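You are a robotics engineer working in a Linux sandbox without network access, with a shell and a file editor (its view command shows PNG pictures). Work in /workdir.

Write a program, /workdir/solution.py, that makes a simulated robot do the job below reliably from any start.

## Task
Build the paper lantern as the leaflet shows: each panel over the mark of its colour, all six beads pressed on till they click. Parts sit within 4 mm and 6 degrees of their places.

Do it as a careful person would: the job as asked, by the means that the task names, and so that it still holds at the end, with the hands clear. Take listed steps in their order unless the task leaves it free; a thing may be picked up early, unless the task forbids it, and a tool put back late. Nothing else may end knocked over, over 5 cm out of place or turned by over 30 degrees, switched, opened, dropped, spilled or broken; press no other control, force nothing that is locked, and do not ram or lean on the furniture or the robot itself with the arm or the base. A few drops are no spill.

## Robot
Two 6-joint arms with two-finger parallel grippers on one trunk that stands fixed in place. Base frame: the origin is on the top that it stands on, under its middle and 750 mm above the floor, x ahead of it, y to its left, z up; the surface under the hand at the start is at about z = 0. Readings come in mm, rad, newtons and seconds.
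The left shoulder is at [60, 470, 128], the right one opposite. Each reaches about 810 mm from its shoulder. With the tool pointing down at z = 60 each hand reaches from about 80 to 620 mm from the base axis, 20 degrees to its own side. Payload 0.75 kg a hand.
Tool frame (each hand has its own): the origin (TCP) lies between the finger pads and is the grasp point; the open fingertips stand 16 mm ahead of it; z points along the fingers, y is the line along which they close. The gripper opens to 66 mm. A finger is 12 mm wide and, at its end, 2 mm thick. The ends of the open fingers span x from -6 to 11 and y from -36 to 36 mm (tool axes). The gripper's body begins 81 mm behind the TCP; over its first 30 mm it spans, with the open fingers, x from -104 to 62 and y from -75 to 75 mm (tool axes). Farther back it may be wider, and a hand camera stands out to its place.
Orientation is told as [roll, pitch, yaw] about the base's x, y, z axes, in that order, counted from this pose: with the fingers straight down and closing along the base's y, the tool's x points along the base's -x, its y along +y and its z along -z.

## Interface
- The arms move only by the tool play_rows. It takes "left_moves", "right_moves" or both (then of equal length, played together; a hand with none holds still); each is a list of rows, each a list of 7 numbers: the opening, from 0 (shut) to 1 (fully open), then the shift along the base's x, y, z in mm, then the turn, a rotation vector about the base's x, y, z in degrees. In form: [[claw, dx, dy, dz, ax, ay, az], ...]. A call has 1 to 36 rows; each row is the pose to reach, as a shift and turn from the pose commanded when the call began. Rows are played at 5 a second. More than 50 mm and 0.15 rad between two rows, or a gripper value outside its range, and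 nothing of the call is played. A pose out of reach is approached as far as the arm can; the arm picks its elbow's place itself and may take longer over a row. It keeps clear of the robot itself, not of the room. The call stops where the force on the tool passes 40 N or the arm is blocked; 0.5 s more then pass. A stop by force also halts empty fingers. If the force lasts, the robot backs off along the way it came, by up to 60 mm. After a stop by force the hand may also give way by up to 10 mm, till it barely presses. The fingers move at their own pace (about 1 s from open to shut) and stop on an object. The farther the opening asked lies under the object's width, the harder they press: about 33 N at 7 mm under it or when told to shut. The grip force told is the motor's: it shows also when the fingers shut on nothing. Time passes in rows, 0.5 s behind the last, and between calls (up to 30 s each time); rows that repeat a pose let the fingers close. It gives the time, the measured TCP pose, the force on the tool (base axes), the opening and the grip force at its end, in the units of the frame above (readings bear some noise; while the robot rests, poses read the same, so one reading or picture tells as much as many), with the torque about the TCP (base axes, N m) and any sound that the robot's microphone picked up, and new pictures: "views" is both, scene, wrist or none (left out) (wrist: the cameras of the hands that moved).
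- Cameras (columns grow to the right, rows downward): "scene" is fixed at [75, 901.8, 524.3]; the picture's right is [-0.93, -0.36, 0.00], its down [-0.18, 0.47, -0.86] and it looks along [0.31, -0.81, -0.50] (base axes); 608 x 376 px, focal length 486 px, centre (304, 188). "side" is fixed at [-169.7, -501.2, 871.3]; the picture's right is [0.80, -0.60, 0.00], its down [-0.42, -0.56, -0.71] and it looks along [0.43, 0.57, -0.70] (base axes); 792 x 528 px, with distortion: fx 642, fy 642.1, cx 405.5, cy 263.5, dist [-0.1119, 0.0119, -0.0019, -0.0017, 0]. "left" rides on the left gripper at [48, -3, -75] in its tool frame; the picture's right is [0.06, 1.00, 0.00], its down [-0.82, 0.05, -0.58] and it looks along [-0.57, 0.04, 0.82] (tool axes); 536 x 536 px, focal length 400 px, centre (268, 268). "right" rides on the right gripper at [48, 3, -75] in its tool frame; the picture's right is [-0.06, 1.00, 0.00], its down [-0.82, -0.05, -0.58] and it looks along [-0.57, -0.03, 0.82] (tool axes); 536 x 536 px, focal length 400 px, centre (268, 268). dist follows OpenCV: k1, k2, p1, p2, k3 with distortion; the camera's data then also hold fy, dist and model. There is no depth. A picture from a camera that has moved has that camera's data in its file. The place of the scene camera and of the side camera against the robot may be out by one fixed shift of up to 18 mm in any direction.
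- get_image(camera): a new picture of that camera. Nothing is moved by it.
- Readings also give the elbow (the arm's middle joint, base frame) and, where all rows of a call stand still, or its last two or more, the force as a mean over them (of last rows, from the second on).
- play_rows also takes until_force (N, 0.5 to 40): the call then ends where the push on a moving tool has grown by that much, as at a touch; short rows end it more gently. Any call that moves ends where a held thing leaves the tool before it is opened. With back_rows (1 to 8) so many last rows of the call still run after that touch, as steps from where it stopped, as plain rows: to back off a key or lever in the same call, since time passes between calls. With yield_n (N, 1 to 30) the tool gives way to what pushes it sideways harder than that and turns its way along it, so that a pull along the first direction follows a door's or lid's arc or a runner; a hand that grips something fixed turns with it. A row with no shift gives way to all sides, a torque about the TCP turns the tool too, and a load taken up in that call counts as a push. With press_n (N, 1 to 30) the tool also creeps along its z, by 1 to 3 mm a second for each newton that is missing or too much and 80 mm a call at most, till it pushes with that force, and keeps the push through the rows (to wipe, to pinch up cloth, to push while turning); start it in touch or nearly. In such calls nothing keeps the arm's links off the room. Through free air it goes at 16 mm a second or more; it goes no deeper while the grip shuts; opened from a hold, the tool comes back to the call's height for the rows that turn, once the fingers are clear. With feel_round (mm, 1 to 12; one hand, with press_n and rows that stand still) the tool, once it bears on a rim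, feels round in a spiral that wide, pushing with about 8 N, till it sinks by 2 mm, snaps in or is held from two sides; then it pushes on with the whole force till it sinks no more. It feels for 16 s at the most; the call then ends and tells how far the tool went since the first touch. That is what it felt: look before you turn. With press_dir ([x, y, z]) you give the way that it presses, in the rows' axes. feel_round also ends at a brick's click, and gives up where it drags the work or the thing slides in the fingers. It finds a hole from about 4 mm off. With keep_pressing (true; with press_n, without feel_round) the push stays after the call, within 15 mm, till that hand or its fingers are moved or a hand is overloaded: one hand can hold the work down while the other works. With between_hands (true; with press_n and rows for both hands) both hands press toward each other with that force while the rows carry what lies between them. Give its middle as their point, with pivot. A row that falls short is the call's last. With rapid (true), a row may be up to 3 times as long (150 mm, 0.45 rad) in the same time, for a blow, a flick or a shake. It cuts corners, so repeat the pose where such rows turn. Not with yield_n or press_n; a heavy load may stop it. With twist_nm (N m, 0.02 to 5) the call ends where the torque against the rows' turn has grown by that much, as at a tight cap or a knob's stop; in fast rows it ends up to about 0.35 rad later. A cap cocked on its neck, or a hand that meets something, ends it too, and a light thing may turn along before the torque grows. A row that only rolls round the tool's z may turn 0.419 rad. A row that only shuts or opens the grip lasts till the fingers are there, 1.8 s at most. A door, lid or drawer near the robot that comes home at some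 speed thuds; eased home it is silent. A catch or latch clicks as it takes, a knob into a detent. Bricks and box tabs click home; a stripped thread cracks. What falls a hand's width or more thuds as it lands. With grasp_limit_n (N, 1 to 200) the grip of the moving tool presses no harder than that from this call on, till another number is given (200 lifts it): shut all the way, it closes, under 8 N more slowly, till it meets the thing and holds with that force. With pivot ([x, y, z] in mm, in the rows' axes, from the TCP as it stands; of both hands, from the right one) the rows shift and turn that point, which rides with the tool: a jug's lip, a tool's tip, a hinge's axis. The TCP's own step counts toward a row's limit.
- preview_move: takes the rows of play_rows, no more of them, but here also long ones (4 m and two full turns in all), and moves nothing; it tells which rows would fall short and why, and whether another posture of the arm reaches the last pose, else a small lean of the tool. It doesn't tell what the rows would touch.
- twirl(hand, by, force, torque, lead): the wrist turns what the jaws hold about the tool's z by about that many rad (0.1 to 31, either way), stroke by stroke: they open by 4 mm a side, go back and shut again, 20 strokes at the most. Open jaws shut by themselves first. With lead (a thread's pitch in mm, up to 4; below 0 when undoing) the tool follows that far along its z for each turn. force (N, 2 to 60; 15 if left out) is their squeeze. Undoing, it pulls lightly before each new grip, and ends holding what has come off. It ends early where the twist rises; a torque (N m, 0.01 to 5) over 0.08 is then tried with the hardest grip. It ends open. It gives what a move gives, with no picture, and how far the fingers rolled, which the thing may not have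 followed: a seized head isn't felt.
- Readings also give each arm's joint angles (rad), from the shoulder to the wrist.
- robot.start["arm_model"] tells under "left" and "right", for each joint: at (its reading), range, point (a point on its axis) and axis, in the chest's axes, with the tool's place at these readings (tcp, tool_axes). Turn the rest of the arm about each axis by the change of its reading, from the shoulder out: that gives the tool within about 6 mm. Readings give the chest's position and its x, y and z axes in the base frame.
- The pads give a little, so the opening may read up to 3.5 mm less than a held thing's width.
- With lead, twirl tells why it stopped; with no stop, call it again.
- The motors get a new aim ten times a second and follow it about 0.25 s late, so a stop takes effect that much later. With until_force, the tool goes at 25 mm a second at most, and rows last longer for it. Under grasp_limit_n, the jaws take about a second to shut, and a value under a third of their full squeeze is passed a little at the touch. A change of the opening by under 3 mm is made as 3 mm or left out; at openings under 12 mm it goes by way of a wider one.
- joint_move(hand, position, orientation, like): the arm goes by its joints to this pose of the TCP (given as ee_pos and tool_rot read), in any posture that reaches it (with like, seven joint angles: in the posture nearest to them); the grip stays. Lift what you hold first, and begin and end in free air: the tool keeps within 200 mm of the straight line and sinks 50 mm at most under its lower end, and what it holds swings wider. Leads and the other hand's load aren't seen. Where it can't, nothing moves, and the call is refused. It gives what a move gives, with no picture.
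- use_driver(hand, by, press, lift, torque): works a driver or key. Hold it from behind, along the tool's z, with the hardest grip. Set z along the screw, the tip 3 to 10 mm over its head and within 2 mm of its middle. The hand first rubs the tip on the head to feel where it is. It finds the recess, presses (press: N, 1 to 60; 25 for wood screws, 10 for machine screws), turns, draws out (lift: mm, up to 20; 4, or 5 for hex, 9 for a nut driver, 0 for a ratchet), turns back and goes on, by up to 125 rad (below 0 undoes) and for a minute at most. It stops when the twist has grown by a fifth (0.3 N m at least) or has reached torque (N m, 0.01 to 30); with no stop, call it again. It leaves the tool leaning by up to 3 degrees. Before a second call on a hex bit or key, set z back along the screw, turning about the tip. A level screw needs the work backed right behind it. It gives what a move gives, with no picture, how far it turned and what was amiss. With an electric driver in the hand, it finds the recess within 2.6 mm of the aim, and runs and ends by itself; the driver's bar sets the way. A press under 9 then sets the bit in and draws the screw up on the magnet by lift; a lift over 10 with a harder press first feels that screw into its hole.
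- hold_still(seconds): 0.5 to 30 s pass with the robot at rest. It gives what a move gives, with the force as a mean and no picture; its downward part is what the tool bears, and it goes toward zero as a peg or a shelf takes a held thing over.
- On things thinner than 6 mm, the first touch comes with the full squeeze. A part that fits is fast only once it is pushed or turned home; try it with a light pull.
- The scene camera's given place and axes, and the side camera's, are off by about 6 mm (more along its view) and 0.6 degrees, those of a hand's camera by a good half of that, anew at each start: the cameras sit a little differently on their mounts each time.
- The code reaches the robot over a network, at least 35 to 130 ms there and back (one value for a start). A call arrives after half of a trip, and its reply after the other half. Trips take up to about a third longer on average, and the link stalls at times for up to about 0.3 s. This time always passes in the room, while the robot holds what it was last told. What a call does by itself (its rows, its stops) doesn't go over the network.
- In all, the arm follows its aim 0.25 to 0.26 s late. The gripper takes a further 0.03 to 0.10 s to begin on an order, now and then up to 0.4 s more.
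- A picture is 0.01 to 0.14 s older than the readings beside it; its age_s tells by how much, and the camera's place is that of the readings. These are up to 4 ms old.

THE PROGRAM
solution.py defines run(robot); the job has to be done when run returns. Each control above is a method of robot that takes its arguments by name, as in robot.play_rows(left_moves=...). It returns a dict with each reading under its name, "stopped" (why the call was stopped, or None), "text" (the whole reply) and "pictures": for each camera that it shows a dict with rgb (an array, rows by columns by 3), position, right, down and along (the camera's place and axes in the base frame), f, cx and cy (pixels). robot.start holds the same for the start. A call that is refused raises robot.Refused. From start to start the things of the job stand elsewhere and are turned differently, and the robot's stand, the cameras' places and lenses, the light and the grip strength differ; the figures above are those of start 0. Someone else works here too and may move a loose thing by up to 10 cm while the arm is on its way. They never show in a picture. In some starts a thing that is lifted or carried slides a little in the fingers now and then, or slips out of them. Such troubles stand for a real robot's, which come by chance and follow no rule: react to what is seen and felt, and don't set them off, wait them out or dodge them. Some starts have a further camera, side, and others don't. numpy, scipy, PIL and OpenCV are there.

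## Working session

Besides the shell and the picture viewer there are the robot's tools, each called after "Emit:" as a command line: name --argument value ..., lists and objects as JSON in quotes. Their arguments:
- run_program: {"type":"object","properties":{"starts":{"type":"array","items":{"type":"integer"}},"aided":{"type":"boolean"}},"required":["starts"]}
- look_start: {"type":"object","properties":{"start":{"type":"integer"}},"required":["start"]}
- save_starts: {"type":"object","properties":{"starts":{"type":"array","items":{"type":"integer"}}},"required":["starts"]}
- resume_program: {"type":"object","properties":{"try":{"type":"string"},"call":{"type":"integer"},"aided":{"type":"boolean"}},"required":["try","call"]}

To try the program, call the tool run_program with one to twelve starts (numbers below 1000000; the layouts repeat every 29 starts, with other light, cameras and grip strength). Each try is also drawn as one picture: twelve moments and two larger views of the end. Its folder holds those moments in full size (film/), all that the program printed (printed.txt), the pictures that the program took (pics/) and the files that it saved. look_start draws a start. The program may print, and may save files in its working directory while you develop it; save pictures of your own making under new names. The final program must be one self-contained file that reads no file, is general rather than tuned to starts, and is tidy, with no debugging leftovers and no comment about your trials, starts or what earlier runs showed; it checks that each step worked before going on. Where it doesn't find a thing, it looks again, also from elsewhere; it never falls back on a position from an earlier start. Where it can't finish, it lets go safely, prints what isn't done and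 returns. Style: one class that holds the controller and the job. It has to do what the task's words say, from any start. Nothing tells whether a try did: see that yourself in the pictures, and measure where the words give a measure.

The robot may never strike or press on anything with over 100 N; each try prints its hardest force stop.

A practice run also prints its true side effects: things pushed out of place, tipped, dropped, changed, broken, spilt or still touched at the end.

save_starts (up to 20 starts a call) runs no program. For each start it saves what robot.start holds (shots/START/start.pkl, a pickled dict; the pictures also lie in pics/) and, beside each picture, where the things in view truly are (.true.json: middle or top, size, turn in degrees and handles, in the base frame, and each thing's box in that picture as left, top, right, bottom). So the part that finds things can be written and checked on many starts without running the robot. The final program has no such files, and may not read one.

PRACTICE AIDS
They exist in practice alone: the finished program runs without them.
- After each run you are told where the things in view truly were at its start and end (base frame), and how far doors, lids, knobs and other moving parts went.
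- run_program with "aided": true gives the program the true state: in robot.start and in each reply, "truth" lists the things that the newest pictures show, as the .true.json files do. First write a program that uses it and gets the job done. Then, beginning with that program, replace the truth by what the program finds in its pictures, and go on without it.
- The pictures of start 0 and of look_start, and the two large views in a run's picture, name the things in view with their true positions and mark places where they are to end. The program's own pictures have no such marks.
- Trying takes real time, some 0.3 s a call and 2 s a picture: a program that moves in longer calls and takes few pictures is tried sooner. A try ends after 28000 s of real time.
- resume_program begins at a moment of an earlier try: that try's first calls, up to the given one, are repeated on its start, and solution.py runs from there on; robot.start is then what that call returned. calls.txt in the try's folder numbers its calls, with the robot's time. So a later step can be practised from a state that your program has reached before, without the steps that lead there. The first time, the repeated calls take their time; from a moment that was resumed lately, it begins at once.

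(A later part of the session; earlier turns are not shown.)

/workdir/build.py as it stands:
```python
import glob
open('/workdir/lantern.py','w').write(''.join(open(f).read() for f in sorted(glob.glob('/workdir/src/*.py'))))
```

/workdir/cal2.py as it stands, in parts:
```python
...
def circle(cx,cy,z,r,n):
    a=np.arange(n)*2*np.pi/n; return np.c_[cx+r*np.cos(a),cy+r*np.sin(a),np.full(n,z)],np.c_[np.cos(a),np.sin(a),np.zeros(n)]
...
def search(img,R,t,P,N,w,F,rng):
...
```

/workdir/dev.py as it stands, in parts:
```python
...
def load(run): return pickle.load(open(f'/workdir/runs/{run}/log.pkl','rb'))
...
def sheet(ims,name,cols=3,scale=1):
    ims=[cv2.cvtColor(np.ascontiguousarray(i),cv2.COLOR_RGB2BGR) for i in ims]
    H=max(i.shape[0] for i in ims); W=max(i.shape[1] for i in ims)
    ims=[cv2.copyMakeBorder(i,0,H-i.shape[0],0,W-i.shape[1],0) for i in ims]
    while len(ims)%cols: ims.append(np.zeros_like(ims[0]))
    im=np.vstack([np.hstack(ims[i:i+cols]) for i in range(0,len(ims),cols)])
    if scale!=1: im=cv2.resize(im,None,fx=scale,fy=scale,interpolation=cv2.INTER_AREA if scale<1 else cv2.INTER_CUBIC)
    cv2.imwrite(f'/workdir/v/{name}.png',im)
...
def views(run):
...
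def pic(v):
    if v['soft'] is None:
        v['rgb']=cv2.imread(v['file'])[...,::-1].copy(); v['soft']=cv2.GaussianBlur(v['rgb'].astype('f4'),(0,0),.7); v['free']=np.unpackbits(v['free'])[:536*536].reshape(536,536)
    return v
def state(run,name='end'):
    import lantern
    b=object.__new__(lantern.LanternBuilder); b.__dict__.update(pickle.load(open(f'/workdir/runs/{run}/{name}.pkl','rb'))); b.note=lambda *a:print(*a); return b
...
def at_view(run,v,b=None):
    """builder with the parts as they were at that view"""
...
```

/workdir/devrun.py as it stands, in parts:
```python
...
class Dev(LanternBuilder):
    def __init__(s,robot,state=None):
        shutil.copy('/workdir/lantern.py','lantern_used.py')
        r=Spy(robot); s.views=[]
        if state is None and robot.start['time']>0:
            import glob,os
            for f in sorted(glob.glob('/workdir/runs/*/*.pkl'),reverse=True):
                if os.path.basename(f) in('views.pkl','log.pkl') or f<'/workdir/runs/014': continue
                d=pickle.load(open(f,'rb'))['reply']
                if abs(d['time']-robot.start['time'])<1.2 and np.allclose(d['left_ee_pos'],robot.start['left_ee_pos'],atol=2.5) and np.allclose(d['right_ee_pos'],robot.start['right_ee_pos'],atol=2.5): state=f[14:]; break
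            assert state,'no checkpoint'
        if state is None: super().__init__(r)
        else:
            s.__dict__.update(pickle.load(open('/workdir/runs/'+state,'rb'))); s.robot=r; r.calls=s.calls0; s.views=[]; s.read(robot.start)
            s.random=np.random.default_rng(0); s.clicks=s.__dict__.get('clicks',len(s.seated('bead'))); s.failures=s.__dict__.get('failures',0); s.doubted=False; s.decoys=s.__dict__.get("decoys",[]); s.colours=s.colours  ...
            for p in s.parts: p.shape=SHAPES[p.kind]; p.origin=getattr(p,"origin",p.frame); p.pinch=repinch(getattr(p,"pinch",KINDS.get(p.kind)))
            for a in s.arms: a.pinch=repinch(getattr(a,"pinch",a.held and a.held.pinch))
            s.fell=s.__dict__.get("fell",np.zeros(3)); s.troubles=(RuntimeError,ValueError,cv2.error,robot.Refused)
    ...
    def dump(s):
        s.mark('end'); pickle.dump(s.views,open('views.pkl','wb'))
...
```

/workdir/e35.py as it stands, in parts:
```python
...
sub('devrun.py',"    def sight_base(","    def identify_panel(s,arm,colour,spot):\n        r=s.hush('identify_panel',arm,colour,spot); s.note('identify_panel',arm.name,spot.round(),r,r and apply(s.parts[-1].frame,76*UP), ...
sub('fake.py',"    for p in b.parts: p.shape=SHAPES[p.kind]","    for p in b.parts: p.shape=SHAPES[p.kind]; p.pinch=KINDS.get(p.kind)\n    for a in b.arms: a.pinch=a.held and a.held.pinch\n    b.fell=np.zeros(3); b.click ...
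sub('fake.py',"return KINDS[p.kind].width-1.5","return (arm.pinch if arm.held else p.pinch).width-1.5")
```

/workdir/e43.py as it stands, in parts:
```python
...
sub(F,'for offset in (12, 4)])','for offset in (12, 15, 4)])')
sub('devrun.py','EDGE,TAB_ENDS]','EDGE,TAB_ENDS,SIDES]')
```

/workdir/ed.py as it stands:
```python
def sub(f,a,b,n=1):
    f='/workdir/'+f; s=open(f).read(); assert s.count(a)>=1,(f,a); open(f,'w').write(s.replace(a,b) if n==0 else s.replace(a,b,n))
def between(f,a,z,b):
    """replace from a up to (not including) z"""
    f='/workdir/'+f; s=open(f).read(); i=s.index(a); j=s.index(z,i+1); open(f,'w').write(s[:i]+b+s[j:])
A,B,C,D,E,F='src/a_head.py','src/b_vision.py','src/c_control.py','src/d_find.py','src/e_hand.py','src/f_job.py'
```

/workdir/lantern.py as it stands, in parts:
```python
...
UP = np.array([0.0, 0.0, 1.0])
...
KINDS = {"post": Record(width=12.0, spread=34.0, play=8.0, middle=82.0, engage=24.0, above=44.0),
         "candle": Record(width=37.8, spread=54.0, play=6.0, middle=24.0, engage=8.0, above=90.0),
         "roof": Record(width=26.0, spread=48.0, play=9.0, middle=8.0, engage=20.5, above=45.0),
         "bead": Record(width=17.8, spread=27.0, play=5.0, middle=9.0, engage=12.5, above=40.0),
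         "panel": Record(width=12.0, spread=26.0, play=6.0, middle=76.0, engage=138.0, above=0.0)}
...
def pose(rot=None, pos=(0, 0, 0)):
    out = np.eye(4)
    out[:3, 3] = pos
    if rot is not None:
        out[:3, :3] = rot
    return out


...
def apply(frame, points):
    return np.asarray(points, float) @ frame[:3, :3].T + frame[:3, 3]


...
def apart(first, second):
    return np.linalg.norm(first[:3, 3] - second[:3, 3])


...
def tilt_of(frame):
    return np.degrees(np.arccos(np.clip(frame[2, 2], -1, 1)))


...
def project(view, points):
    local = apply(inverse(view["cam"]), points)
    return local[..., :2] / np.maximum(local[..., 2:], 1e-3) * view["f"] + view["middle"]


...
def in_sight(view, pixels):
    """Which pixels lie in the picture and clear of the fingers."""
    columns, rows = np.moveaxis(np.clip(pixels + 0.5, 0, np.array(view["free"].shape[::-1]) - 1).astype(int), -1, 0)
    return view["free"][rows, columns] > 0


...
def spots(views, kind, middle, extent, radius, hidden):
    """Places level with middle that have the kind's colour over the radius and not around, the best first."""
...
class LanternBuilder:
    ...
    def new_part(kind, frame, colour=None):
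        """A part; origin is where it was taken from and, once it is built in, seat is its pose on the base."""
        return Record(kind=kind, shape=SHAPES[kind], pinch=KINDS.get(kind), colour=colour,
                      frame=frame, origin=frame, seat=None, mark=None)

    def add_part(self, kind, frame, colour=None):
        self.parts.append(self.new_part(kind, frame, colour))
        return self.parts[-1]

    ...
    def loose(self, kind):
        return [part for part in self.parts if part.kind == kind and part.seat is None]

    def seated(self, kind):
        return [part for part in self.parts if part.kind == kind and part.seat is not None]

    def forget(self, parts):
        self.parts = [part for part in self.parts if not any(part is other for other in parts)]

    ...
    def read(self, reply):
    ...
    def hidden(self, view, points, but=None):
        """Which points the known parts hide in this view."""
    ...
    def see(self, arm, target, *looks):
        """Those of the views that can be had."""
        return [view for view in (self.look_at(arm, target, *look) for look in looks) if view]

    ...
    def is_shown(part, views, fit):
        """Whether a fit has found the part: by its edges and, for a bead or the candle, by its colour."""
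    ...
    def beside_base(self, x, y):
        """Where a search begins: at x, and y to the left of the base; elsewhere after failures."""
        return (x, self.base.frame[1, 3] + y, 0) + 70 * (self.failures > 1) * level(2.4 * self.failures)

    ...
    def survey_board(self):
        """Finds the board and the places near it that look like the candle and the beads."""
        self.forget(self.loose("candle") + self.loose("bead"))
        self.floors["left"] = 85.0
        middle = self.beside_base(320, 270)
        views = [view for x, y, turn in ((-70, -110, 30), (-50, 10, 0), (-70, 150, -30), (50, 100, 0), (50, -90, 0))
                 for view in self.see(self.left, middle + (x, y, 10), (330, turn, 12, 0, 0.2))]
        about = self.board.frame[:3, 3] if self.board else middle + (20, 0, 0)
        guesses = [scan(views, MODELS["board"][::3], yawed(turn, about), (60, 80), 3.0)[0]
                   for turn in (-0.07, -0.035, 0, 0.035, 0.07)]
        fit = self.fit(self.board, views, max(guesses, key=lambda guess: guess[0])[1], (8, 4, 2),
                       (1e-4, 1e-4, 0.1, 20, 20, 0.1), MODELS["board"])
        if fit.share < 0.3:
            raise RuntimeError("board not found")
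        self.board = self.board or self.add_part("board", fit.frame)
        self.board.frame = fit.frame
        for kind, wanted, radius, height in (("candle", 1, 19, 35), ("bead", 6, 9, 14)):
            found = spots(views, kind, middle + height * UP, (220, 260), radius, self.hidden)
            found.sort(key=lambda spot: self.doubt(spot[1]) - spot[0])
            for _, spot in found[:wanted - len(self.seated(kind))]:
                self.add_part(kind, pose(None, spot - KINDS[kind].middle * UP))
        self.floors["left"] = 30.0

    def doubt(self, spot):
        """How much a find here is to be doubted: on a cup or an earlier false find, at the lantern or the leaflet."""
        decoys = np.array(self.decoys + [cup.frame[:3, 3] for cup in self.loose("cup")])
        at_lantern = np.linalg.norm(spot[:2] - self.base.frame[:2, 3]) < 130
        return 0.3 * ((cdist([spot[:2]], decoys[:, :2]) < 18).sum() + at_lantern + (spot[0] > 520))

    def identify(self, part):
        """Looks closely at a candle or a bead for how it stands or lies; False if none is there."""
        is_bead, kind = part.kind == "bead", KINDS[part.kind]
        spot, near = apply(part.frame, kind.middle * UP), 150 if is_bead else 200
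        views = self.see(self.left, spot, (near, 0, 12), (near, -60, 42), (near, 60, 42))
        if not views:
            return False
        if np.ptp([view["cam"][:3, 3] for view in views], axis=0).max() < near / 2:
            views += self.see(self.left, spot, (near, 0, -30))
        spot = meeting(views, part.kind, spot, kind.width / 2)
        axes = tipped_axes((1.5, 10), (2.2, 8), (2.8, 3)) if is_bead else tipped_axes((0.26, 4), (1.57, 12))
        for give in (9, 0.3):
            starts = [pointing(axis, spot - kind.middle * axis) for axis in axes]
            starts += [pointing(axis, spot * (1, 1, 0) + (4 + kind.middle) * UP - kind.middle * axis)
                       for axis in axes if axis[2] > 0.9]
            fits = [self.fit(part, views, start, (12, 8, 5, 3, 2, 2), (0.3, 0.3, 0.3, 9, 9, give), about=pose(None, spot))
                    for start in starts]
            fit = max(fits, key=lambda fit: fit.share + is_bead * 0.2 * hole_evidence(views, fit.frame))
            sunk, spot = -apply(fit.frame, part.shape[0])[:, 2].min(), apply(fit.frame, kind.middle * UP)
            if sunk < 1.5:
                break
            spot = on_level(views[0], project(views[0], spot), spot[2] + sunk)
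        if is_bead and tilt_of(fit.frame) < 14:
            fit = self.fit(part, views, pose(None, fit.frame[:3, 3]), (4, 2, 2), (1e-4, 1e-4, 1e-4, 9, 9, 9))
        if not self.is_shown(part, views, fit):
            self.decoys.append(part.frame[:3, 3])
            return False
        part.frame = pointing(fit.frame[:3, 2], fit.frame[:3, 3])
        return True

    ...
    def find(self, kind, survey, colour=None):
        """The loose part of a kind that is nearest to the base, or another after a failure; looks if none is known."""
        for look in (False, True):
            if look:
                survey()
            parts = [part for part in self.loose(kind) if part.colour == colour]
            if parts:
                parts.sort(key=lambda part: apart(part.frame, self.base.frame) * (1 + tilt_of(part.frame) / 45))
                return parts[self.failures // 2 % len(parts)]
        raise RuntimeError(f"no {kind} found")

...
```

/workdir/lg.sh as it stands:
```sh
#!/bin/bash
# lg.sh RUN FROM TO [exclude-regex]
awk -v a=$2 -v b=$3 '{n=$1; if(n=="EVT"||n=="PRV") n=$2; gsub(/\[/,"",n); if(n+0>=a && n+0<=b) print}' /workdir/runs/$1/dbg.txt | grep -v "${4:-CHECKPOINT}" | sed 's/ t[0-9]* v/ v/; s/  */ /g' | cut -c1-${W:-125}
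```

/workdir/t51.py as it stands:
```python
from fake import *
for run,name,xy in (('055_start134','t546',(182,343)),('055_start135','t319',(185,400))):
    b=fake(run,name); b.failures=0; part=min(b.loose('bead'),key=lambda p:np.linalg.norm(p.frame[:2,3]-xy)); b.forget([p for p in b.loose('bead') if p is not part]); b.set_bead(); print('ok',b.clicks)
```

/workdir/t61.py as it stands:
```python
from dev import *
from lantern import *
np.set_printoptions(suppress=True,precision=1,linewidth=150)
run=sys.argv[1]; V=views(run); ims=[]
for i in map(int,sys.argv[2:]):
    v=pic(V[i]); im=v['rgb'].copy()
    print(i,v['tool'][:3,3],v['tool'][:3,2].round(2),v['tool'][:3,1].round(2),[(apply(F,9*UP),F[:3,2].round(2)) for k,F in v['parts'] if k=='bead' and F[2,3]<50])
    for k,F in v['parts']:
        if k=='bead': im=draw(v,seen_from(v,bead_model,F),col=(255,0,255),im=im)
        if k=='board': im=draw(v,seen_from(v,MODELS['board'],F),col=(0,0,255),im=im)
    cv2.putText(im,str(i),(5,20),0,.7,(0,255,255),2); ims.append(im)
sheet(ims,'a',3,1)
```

```bash
cd /workdir && W=150 ./lg.sh 066_start178 255 420 "CHECKPOINT\|fit bead\|grip left [236]\|settle\|slide lag\|push" | grep -v ^PRV; python3 t61.py 066_start178 68 76 88 89 90 91 >/dev/null
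```

```text
[255 v66] fit roof 2 share 0.64 good 430 [-0. -0.1 -0.6] [-4.2 -2.3 0.6]
[261 v69] identify bead False [323.5 182.1 5. ] tilt 0
[261 v69] TROUBLE the bead is not where it was take_upright:1756 < set_bead:1846 < build:2079
[276 v74] fit board 5 share 0.67 good 247 [-0. -0. -0.8] [-0.9 -3.9 -0. ]
[282 v77] identify bead False [290.5 308.6 5. ] tilt 0
[282 v77] TROUBLE the bead is not where it was take_upright:1756 < set_bead:1846 < build:2079
[295 v82] fit board 5 share 0.68 good 185 [ 0. 0. -0.] [-0.3 -0.3 -0. ]
[301 v85] identify bead True [267.9 345.9 8.2] tilt 0
[301 v85] plan left bead [268. 346. 8.] score -2.4 lean 0 cpu 6.1
[303 v86] locate take bead 1 share 0.63 good 37 [-0.1 0.3 0. ] [-0.3 -0.2 0.1]
[306 v86] grip left 0 -> 16.8 32.7
[309 v87] fit roof 1 share 0.53 good 55 [-0. -0. 0.] [-0.7 -0.8 0.4]
[309 v87] locate check_hold bead 1 share 0.81 good 30 [3.9 1.7 0.1] [-0.7 0.5 -0.2]
[309 v87] hold bead [ 0.2 4.3 -0.2] [0. 0.2 0.8] open 16.8
EVT 321 561.5 None ['heard: snap']
[330 v90] locate verify bead 1 share 0.72 good 43 [ 0.1 0.1 -0. ] [-1.3 0.4 -0.1]
[332 v91] identify bead True [376.1 48.9 20.7] tilt 116
[332 v91] plan left bead [376. 49. 21.] score -inf lean False cpu 2.2
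[332 v91] plan left bead [376. 49. 21.] score -4.9 lean 70 cpu 5.4
[335 v92] locate take bead 1 share 0.19 good 12 [0.2 0.1 0.1] [1.1 7.7 0.1]
[335 v92] TROUBLE the bead is not where it was take:1551 < rearrange:1749 < take_upright:1760 < set_bead:1846 < build:2079
[351 v97] fit board 5 share 0.70 good 260 [-0. -0. 0.] [0.6 0.3 0. ]
[363 v100] identify bead True [216.8 369.9 7.5] tilt 0
[369 v100] plan left bead [217. 370. 8.] score -2.4 lean 0 cpu 6.3
[373 v101] locate take bead 1 share 0.62 good 37 [-0.3 -0.6 -0. ] [-0.1 -0.6 -0.2]
[379 v101] grip left 0 -> 15.7 32.8
[386 v102] fit roof 1 share 0.48 good 49 [ 0. 0. -0.2] [-0.9 1.5 -0.3]
[386 v102] locate check_hold bead 1 share 0.80 good 26 [0.2 0.2 0.1] [-0.9 1.3 2.2]
[386 v102] hold bead [ 0.2 0.2 -0.1] [ 1.1 0.2 -1.9] open 15.7
EVT 392 669.5 None ['heard: snap']
[402 v105] locate verify bead 1 share 0.78 good 42 [-0.2 -0. 0. ] [-3.6 -0.7 -0.6]
[408 v108] identify bead True [370.1 344. 8.7] tilt 0
[408 v108] plan left bead [370. 344. 9.] score -2.2 lean 0 cpu 6.1
[410 v109] locate take bead 1 share 0.63 good 37 [-0.2 -0.5 -0. ] [-0.2 -0.5 -0.1]
[415 v109] grip left 0 -> 16.0 33.2
[418 v110] fit roof 1 share 0.52 good 39 [ 0. -0. -0.5] [-0.4 -2.5 0.1]
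[418 v110] locate check_hold bead 1 share 0.74 good 25 [-2.5 -0.7 0.1] [-0.7 -0.1 0.6]
[418 v110] hold bead [ 0.8 -2.6 -0.1] [ 0.6 0.2 -0.2] open 16.0
```

View /workdir/v/a.png

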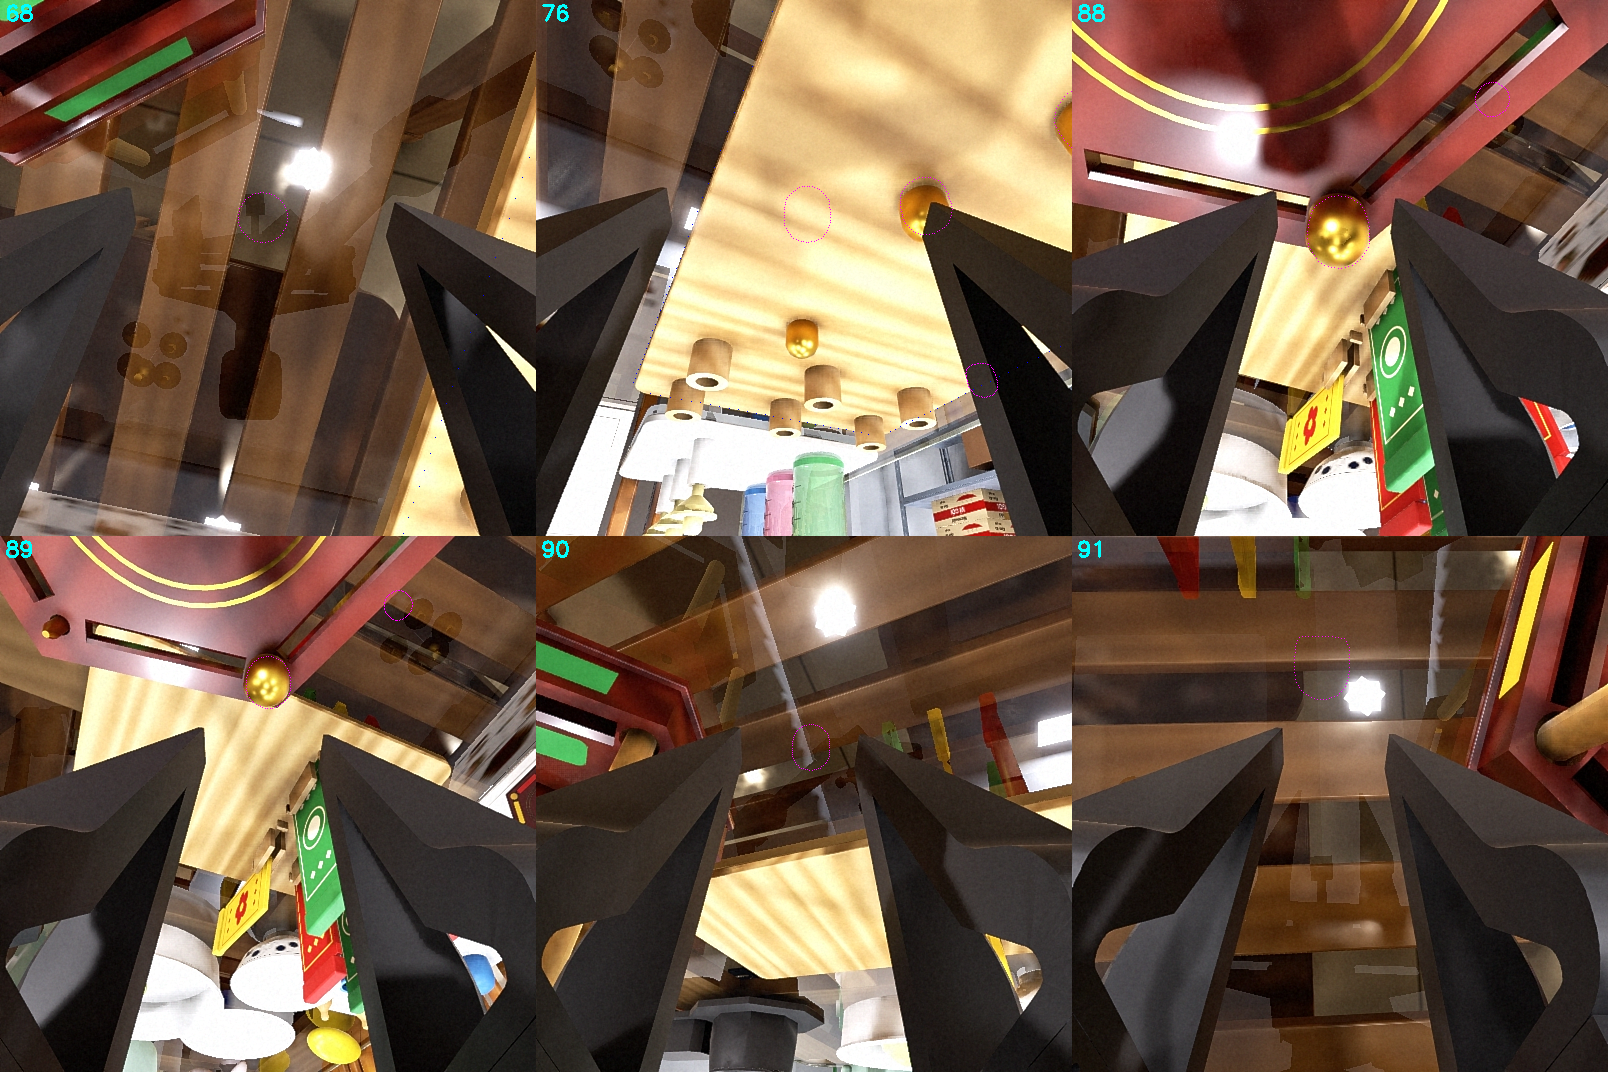

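```bash
cd /workdir && cat > t64.py <<'E'
from dev import *
from lantern import *
import re,glob
D=[]
for f in sorted(glob.glob('runs/0[4-9]*/dbg.txt')):
    run=f[5:-8]; L=open(f).read().split('\n')
    try: V=views(run); b=state(run)
    except Exception as e: continue
    for i,l in enumerate(L):
        m=re.search(r' v(\d+)\]\s+fit board 5 ',l)
        if not m or int(m[1])>=len(V): continue
        n=int(m[1]); true=[]; last=None; fresh=True
        for k in L[i:]:
            m=re.search(r'identify bead True \[([^\]]*)\]',k)
            if m and fresh: last=np.array(m[1].split(),float)
            m=re.search(r'grip left 0 -> ([\d.]+)',k)
            if m and 12<float(m[1])<20 and last is not None and fresh: true.append(last); fresh=False
            if 'CHECKPOINT s' in k: fresh=True; last=None
        if 'bead' not in ''.join(L[i:]): continue
        vs=[pic(V[j]) for j in range(n-5,n)]
        at_view(run,vs[-1],b); b.parts=[p for p in b.parts if not(p.kind=='bead' and p.seat is None) and not(p.kind=='candle' and p.seat is None)]
        D.append(dict(run=run,n=n,views=[{k:v[k] for k in('cam','f','middle','free','rgb')} for v in vs],parts=[(p.kind,p.frame,p.seat is not None) for p in b.parts],true=true,base=b.base.frame,board=b.board.frame))
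pickle.dump(D,open('surveys.pkl','wb')); print(len(D))
E
python3 t64.py; cat > t65.py <<'E'
from dev import *
from lantern import *
import lantern
D=pickle.load(open('surveys.pkl','rb'))
def setup(d):
    b=object.__new__(LanternBuilder); b.parts=[]; b.decoys=[]
    for k,F,s in d['parts']:
        p=b.add_part(k,F); p.seat=F if s else None
        if k=='base': b.base=p
    for v in d['views']: v['soft']=cv2.GaussianBlur(v['rgb'].astype('f4'),(0,0),.7)
    return b
def one(d):
    b=setup(d); middle=np.array([320,d['base'][1,3]+270,14.])
    found=spots(d['views'],'bead',middle,(220,260),9,b.hidden)
    T=np.array(d['true']).reshape(-1,3); out=[]; hit=set()
    for s,p in found:
        dist=np.linalg.norm(T[:,:2]-p[:2],axis=1) if len(T) else [99]
        s-=b.doubt(p)
        if min(dist)<17 and np.argmin(dist) not in hit: hit.add(np.argmin(dist)); out.append((s,'*%.2f'%s))
        else: out.append((s,'%.2f'%s))
    out.sort(reverse=True)
    return '%s %d want %d: %s %s'%(d['run'],d['n'],6-len(b.seated('bead')),' '.join(o[1] for o in out[:9]),['MISS %s'%T[k,:2].round() for k in range(len(T)) if k not in hit] or '')
if __name__=='__main__':
    import multiprocessing as mp
    for r in mp.Pool(4).imap(one,D): print(r)
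E
nproc; time python3 t65.py
```

```text
31
2
041_start120 107 want 2: *0.58 *0.41 0.40 0.26 0.20 0.18 0.18 0.16 0.09 
041_start120 115 want 2: *0.48 0.18 0.17 0.15 -0.03 -0.06 -0.09 -0.10 -0.12 ['MISS [191. 466.]']
041_start120 131 want 1: 0.42 *0.40 0.28 0.22 0.22 0.19 0.18 0.16 0.15 
041_start120 139 want 1: *0.25 0.19 0.16 -0.03 -0.06 -0.07 -0.13 -0.15 
041_start120 148 want 1: *0.38 0.22 0.15 -0.06 -0.07 -0.09 -0.11 -0.11 -0.11 
041_start120 156 want 1: *0.46 0.22 -0.06 -0.12 -0.12 -0.14 
041_start120 164 want 1: *0.46 -0.07 -0.11 -0.11 -0.13 
041_start125 87 want 4: *0.64 *0.60 *0.56 *0.52 0.17 0.16 -0.12 
041_start129 105 want 5: *0.66 *0.63 *0.62 *0.61 *0.46 0.22 0.01 -0.06 -0.10 
044_start119 47 want 6: *0.52 *0.52 *0.52 *0.44 *0.42 *0.37 -0.10 -0.13 
044_start123 108 want 4: *0.64 *0.49 *0.45 *0.41 -0.08 -0.09 -0.10 -0.13 -0.13 
055_start134 74 want 6: *0.59 *0.58 *0.53 *0.53 *0.52 *0.34 -0.08 -0.13 
055_start134 82 want 6: *0.59 *0.57 *0.55 *0.52 *0.51 *0.39 -0.12 
055_start135 80 want 5: *0.63 *0.61 *0.61 *0.47 *0.42 0.16 -0.03 -0.11 -0.11 
055_start135 89 want 5: *0.61 *0.60 *0.59 *0.49 *0.48 -0.00 -0.08 -0.10 -0.14 
055_start135 108 want 4: *0.61 *0.61 *0.48 *0.42 0.27 0.18 -0.05 -0.06 -0.11 
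064_start137 48 want 6: 0.63 *0.57 *0.56 *0.56 *0.55 *0.34 0.21 0.17 -0.12 ['MISS [268. 575.]']
064_start137 123 want 2: *0.61 *0.35 
064_start149 71 want 6: *0.62 *0.61 *0.61 *0.59 *0.56 *0.39 0.21 0.19 0.18 
065_start140 47 want 6: *0.62 *0.61 *0.60 *0.59 *0.57 *0.57 0.19 0.15 0.02 
065_start140 59 want 6: *0.59 *0.57 *0.57 *0.56 *0.56 *0.55 0.24 -0.02 -0.10 
065_start143 70 want 6: *0.68 0.63 *0.58 *0.56 *0.42 *0.38 0.20 0.15 -0.03 ['MISS [226. 437.]']
065_start143 87 want 5: *0.63 *0.60 *0.58 *0.44 *0.35 0.17 -0.06 -0.12 -0.15 
065_start144 79 want 5: *0.59 *0.58 *0.58 *0.58 *0.46 -0.00 -0.04 
066_start166 111 want 1: *0.35 0.15 -0.07 
066_start166 120 want 1: 0.40 -0.03 -0.06 
066_start166 130 want 1: 0.38 -0.13 
066_start168 96 want 3: *0.62 *0.60 *0.59 0.17 0.17 -0.06 -0.06 -0.12 -0.13 
066_start178 74 want 6: 0.60 *0.58 *0.57 *0.57 *0.54 *0.36 0.20 0.18 0.18 ['MISS [370. 344.]']
066_start178 82 want 6: *0.59 *0.59 *0.57 *0.57 *0.46 0.22 0.20 0.19 0.18 ['MISS [191. 466.]']
066_start178 97 want 5: *0.58 *0.58 *0.57 *0.54 *0.37 0.25 0.21 0.20 0.17 
real	0m18.077s
user	0m32.939s
sys	0m1.523s
```

```bash
cd /workdir && cat > t66.py <<'E'
from t65 import *
ims=[]
for run,n in (('066_start178',82),('041_start120',115)):
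    d=[d for d in D if d['run']==run and d['n']==n][0]; b=setup(d)
    for v in d['views']:
        u=project(v,np.array([[183,466,9.]]))[0]; im=v['rgb'].copy(); im[v['free']==0]//=2; cv2.circle(im,tuple(u.round().astype(int).tolist()),22,(255,0,255),1); ims.append(im)
        print(u,b.hidden(v,np.array([[183,466,14.]])))
sheet(ims,'a',5,.6)
E
python3 t66.py
```

```text
[ 677.21 -134.69] [False]
[ 404.72 -103.07] [False]
[251.75  79.23] [False]
[ 335.86 -159.87] [False]
[ 461.   -472.14] [False]
[ 652.78 -130.23] [False]
[ 401.96 -115.78] [False]
[247.71  67.3 ] [False]
[ 331.61 -163.49] [False]
[ 459.3  -504.08] [False]
```

View /workdir/v/a.png

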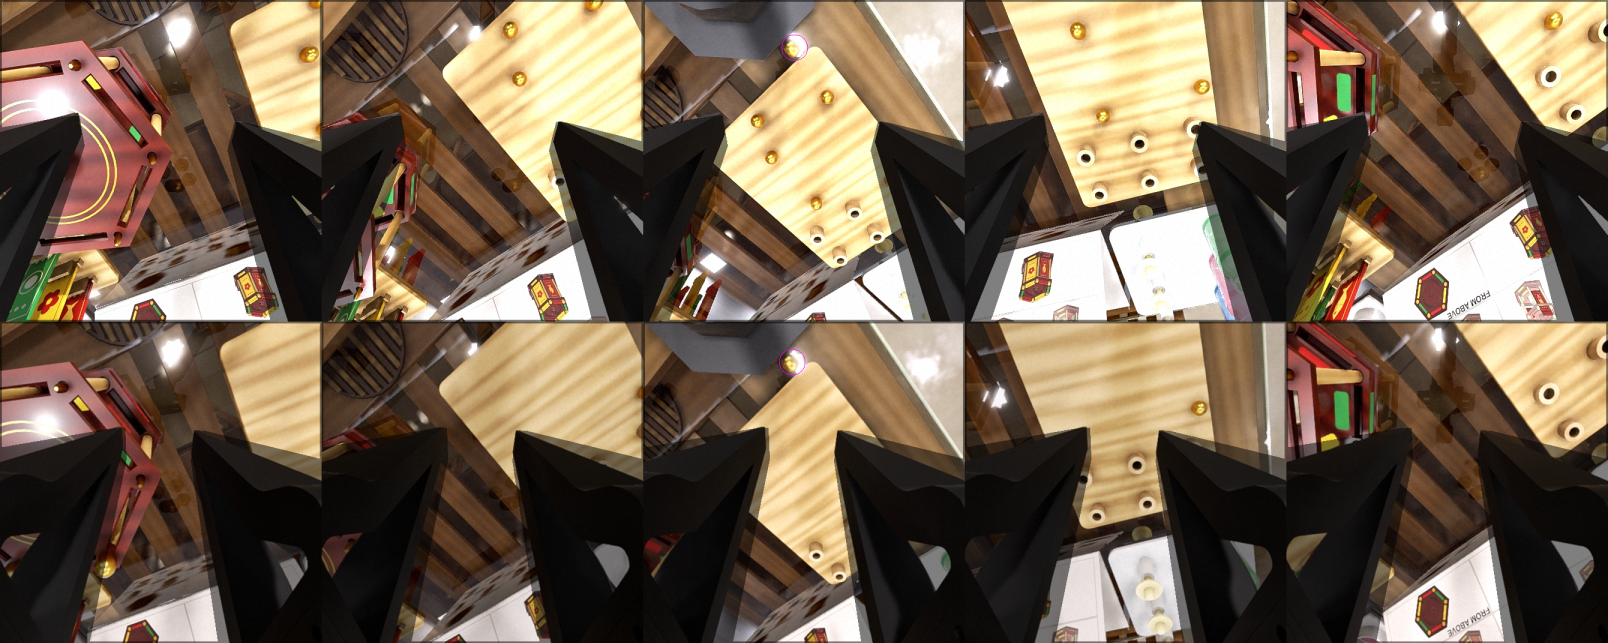

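```bash
cd /workdir && cat > t67.py <<'E'
from fake import *
D=pickle.load(open('surveys.pkl','rb')); free=[d for d in D if d['run']=='066_start178'][0]['views'][0]['free']
ims=[]
for run in ('066_start178','066_start166','066_start168'):
  for mode in (0,1):
    b=fake(run,'s08'); b.failures=0; b.left.opening=66; b.left.claw=1; b.forget(b.loose('bead'))
    middle=b.beside_base(320,270)
    if mode==0: views=[view for x, y, turn in ((-70, -110, 30), (-50, 10, 0), (-70, 150, -30), (50, 100, 0), (50, -90, 0)) for view in b.see(b.left, middle + (x, y, 10), (330, turn, 12, 0, 0.2))]
    else:
        T=[(middle+(x,y,10),turn,slant) for x,y,turn,slant in eval(sys.argv[1])]
        views=[view for t,turn,slant in T for view in b.see(b.left,t,(330,turn,slant,0,.2))]
    g=np.stack(np.meshgrid(np.arange(560,90,-2.),np.arange(780,100,-2.),[14.],indexing='ij'),-1)[:,:,0]; cnt=0
    for v in views:
        v.update(free=free,middle=np.array([267.5,267.5])); s=in_sight(v,project(v,g)); s[s]=~b.hidden(v,g[s]); cnt=cnt+s
    im=np.array([(0,0,0),(200,0,0),(200,200,0),(0,160,0),(0,200,0),(0,230,0),(0,255,0),(0,255,0)],np.uint8)[cnt].copy()
    P=apply(b.board.frame,[(-155,-110,0),(155,-110,0),(155,110,0),(-155,110,0)]); cv2.polylines(im,[np.c_[(780-P[:,1])/2,(560-P[:,0])/2].astype(np.int32)],True,(255,255,255)); ims.append(im); print(run,mode,len(views),b.board.frame[:3,3].round())
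sheet([ims[k] for k in (0,2,4,1,3,5)],'a',3,1.3)
E
python3 t67.py "((-110,-110,30,12),(-120,20,0,-10),(-100,150,-30,12),(60,150,0,12),(0,0,0,12),(60,-110,0,12))"
```

```text
066_start178 0 5 [352. 385.   0.]
066_start178 1 6 [352. 385.   0.]
066_start166 0 5 [334. 434.  -0.]
066_start166 1 6 [334. 434.  -0.]
066_start168 0 5 [346. 478.  -0.]
066_start168 1 6 [346. 478.  -0.]
```

View /workdir/v/a.png

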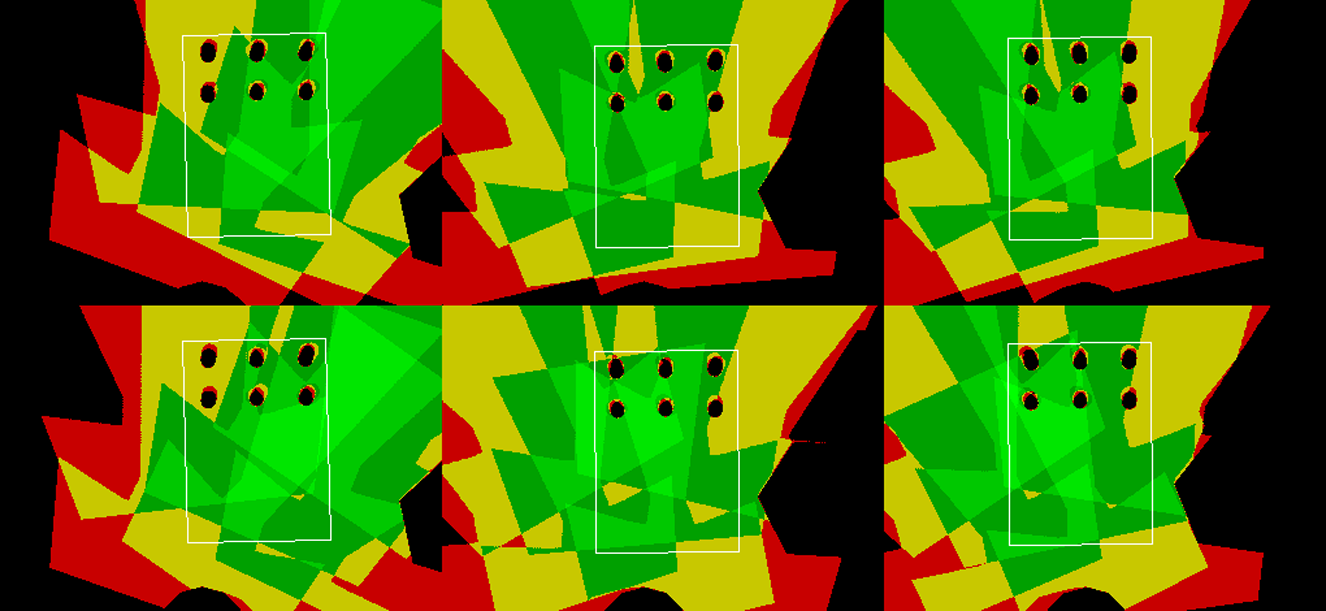

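```bash
cd /workdir && cat > e57.py <<'E'
from ed import *
sub(D,'''        views = [view for x, y, turn in ((-70, -110, 30), (-50, 10, 0), (-70, 150, -30), (50, 100, 0), (50, -90, 0))
                 for view in self.see(self.left, middle + (x, y, 10), (330, turn, 12, 0, 0.2))]
''','''        looks = ((-110, -110, 30, 12), (-120, 20, 0, -10), (-100, 150, -30, 12), (60, 150, 0, 12), (0, 0, 0, 12),
                 (60, -110, 0, 12))
        views = [view for x, y, turn, slant in looks
                 for view in self.see(self.left, middle + (x, y, 10), (330, turn, slant, 0, 0.2))]
''')
sub(D,'''            found.sort(key=lambda spot: self.doubt(spot[1]) - spot[0])
            for _, spot in found[:wanted - len(self.seated(kind))]:
                self.add_part(kind, pose(None, spot - KINDS[kind].middle * UP))
''','''            found = sorted(((score - self.doubt(spot), spot) for score, spot in found), key=lambda item: -item[0])
            for score, spot in found[:wanted - len(self.seated(kind))]:
                self.add_part(kind, pose(None, spot - KINDS[kind].middle * UP)).faint = score < 0.3
''')
sub(C,'frame=frame, origin=frame, seat=None, mark=None)','frame=frame, origin=frame, seat=None, mark=None, faint=False)')
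sub(F,'''                parts.sort(key=lambda part: apart(part.frame, self.base.frame) * (1 + tilt_of(part.frame) / 45))
''','''                parts.sort(key=lambda part: (part.faint,
                                             apart(part.frame, self.base.frame) * (1 + tilt_of(part.frame) / 45)))
''')
sub(E,'''        if not self.is_shown(part, views, fit):
            raise RuntimeError(f"the {part.kind} is not where it was")
''','''        if not self.is_shown(part, views, fit):
            self.decoys.append(part.frame[:3, 3])
            raise RuntimeError(f"the {part.kind} is not where it was")
''')
sub('devrun.py','p.origin=getattr(p,"origin",p.frame);','p.origin=getattr(p,"origin",p.frame); p.faint=getattr(p,"faint",False);')
sub('fake.py','p.pinch=KINDS.get(p.kind)','p.pinch=KINDS.get(p.kind); p.faint=False')
E
python3 e57.py && python3 build.py && python3 t51.py; awk 'length>120{print FILENAME": "FNR": "length}' src/*.py; cat t8.py
```

```text
rearranged bead 86 -> 90 cpu 8
rearranged bead 90 -> 0 cpu 4
ok 1
ok 2
src/b_vision.py: 339: 121
src/c_control.py: 430: 125
src/d_find.py: 122: 122
src/d_find.py: 181: 121
src/e_hand.py: 121: 121
"""whole-job dry run on a true layout"""
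from fake import *
import json,glob
def things(n):
    T={}
    for f in glob.glob(f'/workdir/shots/{n}/pics/*.true.json'):
        for t in json.load(open(f))['things']: T[t['name'],tuple(t['centre'])]=t
    return list(T.values())
class Dry(Fake):
    def T(s,name): return [t for t in s.things if name in t['name']]
    def fr(s,t,h,extra=0):
        F=yawed(np.radians(t['yaw']+extra))@pose(rotation((0,np.radians(t.get('tilt',0)),0))); return shifted(F,np.array(t['centre'])-h*F[:3,2])
    def sight_base(s,v):
        if not s.base: s.base=s.add_part('base',s.fr(s.T('base')[0],20)); s.colours=('red','yellow','green')*2
        return True
    def sight_roof(s,v,m):
        s.roof=s.roof or s.add_part('roof',s.fr(s.T('roof')[0],22)); return True
    def survey_posts(s):
        for t in s.T('post'): s.add_part('post',s.fr(t,82)); s.add_part('cup',s.fr(t,82))
        s.floors['left']=85.
    def survey_board(s):
        assert not s.board,'second survey'
        c=np.mean([t['centre'] for t in s.T('post')],0); s.board=s.add_part('board',pose(None,(c[0]-100,c[1],0))); s.floors['left']=30.
        s.add_part('candle',s.fr(s.T('candle')[0],34))
        for t in s.T('bead'): s.add_part('bead',s.fr(t,9.5))
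        if BEADS: s.forget(s.loose('bead')[1:])
        r=np.random.default_rng(s.n)
        while len(s.loose('bead'))<6:
            p=np.array([r.uniform(190,400),c[1]+r.uniform(-100,100),8]); tilt=r.choice([0,0,0,86,125,154])
            if min(distance(q.shape,q.frame,p[None]+9*UP)[0] for q in s.parts if q is not s.board)>16: s.add_part('bead',s.fr(dict(yaw=r.uniform(0,360),tilt=tilt,centre=p+9.5*UP),9.5))
    def survey_panels(s):
        if not s.loose('panel'):
            for t in s.T('panel'): t['tilt']=0; F=s.fr(t,76,90); s.add_part('panel',F,t['name'].split()[0]); s.add_part('rack',F)
        s.floors['right']=60.
    def start_up(s):
        for a,l in zip(s.arms,LENS): a.lens=l
        super().start_up()
BEADS=0
LENS=[a.lens for a in state('025_start0').arms]
if __name__=="__main__":
  pass
for n in map(int,sys.argv[1:]) if __name__=="__main__" else []:
    st=pickle.load(open(f'/workdir/shots/{n}/start.pkl','rb')); b=Dry(Record(start=st,Refused=KeyboardInterrupt)); b.things=things(n); b.n=n
    c=time.process_time(); print('== layout',n,len(b.T('post')),len(b.T('panel')))
    try: b.build()
    except Exception: print(traceback.format_exc()[-600:])
    print('rows/5',b.t//5,'cpu %.0f'%(time.process_time()-c),flush=True)
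```

```bash
cd /workdir && sed -n 122,180p src/b_vision.py; cat > unused.py <<'E'
import ast,re,sys,collections
src=open(sys.argv[1]).read(); t=ast.parse(src)
words=collections.Counter(re.findall(r'\w+',re.sub(r'""".*?"""|#.*','',src,flags=re.S if 0 else 0)))
for n in ast.walk(t):
    if isinstance(n,ast.FunctionDef):
        if words[n.name]<2: print('unused def',n.name)
        used={m.id for m in ast.walk(n) if isinstance(m,ast.Name) and isinstance(m.ctx,ast.Load)}
        st={m.id for m in ast.walk(n) if isinstance(m,ast.Name) and isinstance(m.ctx,ast.Store)}|{a.arg for a in n.args.args}
        for s in st-used-{'_'}: print('unused local',n.name,s)
for n in t.body:
    if isinstance(n,ast.Assign):
        for m in n.targets:
            if isinstance(m,ast.Name) and words[m.id]<2: print('unused const',m.id)
    if isinstance(n,(ast.Import,ast.ImportFrom)):
        for a in n.names:
            if words[a.asname or a.name]<2: print('unused import',a.name)
A=collections.Counter((m.attr,isinstance(m.ctx,ast.Load)) for m in ast.walk(t) if isinstance(m,ast.Attribute))
print('attrs never read',[a for (a,l) in A if not l and (a,True) not in A])
K={k.arg for m in ast.walk(t) if isinstance(m,ast.Call) and getattr(m.func,'id','')=='Record' for k in m.keywords}
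print('record fields never read',[k for k in K if (k,True) not in A])
# default parameters never overridden
defs={n.name:n for n in ast.walk(t) if isinstance(n,ast.FunctionDef)}
for name,n in defs.items():
    args=[a.arg for a in n.args.args if a.arg!='self']; nd=len(n.args.defaults)
    calls=[c for c in ast.walk(t) if isinstance(c,ast.Call) and (getattr(c.func,'id',None)==name or getattr(c.func,'attr',None)==name)]
    for i in range(len(args)-nd,len(args)):
        given=[len(c.args)>i or any(k.arg==args[i] for k in c.keywords) or any(isinstance(a,ast.Starred) for a in c.args) for c in calls]
        if calls and not any(given): print('default never overridden',name,args[i])
        if calls and all(given): print('default never used',name,args[i])
for i,l in enumerate(src.split('\n')):
    if len(l)>120: print('long',i+1,l.strip()[:60])
E
python3 unused.py lantern.py
```

```text
def frame_model(colours, posts, eye):
    """The base with the posts that stand in it at these poses."""
    shown = [placed(outline(SHAPES["post"], apply(inverse(post), eye), 5), post) for post in posts]
    return np.vstack([base_model(tuple(colours))] + [model[model[:, 2] > BASE_TOP + 2] for model in shown])


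def roof_circles():
    return np.vstack([circle_edge(ROOF_THICK * UP, 53.7, 48, "yellow"),
                      circle_edge(ROOF_THICK * UP, 45.7, 48, "yellow", -1)])


def roof_model():
    parts = [roof_circles()]
    for side in range(6):
        wall = [box_edge((SLOT_APOTHEM, 0, ROOF_THICK), (4.35, 0, 0), (0, 31.3, 0), 3, "dark", 5),
                hexagon_edge(ROOF_THICK)]
        parts.append(placed(np.vstack(wall), yawed(side_angle(side))))
        parts.append(circle_edge(POST_CIRCLE * level(side * np.pi / 3) + ROOF_THICK * UP, 3.5, 8, "dark"))
    return np.vstack(parts)


MODELS = {"post": post_model, "candle": candle_model, "bead": bead_model, "roof": roof_model(),
          "board": box_edge(BOARD_TOP * UP, (155, 0, 0), (0, 110, 0), 14, "any", 8)}


# ---------------------------------------------------------------- pictures
# A view is a dict: rgb, soft (smoothed), cam (the camera's pose), f, middle (pixel), hand, q.

def project(view, points):
    local = apply(inverse(view["cam"]), points)
    return local[..., :2] / np.maximum(local[..., 2:], 1e-3) * view["f"] + view["middle"]


def sight(view, pixels):
    """Unit lines of sight through these pixels."""
    flat = (np.asarray(pixels, float) - view["middle"]) / view["f"]
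    return unit(np.concatenate([flat, np.ones_like(flat[..., :1])], -1) @ view["cam"][:3, :3].T)


def on_level(view, pixels, height):
    rays, eye = sight(view, pixels), view["cam"][:3, 3]
    return eye + rays * (height - eye[2]) / np.minimum(rays[..., 2:], -1e-3)


def sample(image, pixels):
    pixels = pixels.astype(np.float32)
    return cv2.remap(image, pixels[..., 0], pixels[..., 1], cv2.INTER_LINEAR,
                     borderMode=cv2.BORDER_REPLICATE)


def in_sight(view, pixels):
    """Which pixels lie in the picture and clear of the fingers."""
    columns, rows = np.moveaxis(np.clip(pixels + 0.5, 0, np.array(view["free"].shape[::-1]) - 1).astype(int), -1, 0)
    return view["free"][rows, columns] > 0


def find_edges(view, model, reach):
unused def run
unused def __init__
unused local report self
attrs never read []
record fields never read []
default never used pose rot
default never overridden circle_edge face
default never used outline spacing
default never overridden within margin
default never overridden settle tries
default never used viewpoint roll
default never used viewpoint rise
default never used look_at roll
default never used look_at rise
default never overridden hidden but
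default never used fit frame
default never used fit reaches
default never used fit slack
long 595 found = [item for turn in np.radians(np.arange(0, 180, 5)) f
long 1161 pose(rotation((0, 0.045, 0))), pose(rotation((0, 0.09, 0))))
long 1396 fits = [self.fit(part, views, start, (12, 8, 5, 3, 2, 2), (0
long 1455 views = [with_evidence(view, part, self.parts) for view in s
long 1598 return [{**view, "cam": inverse(shift) @ view["cam"]} for vi
```

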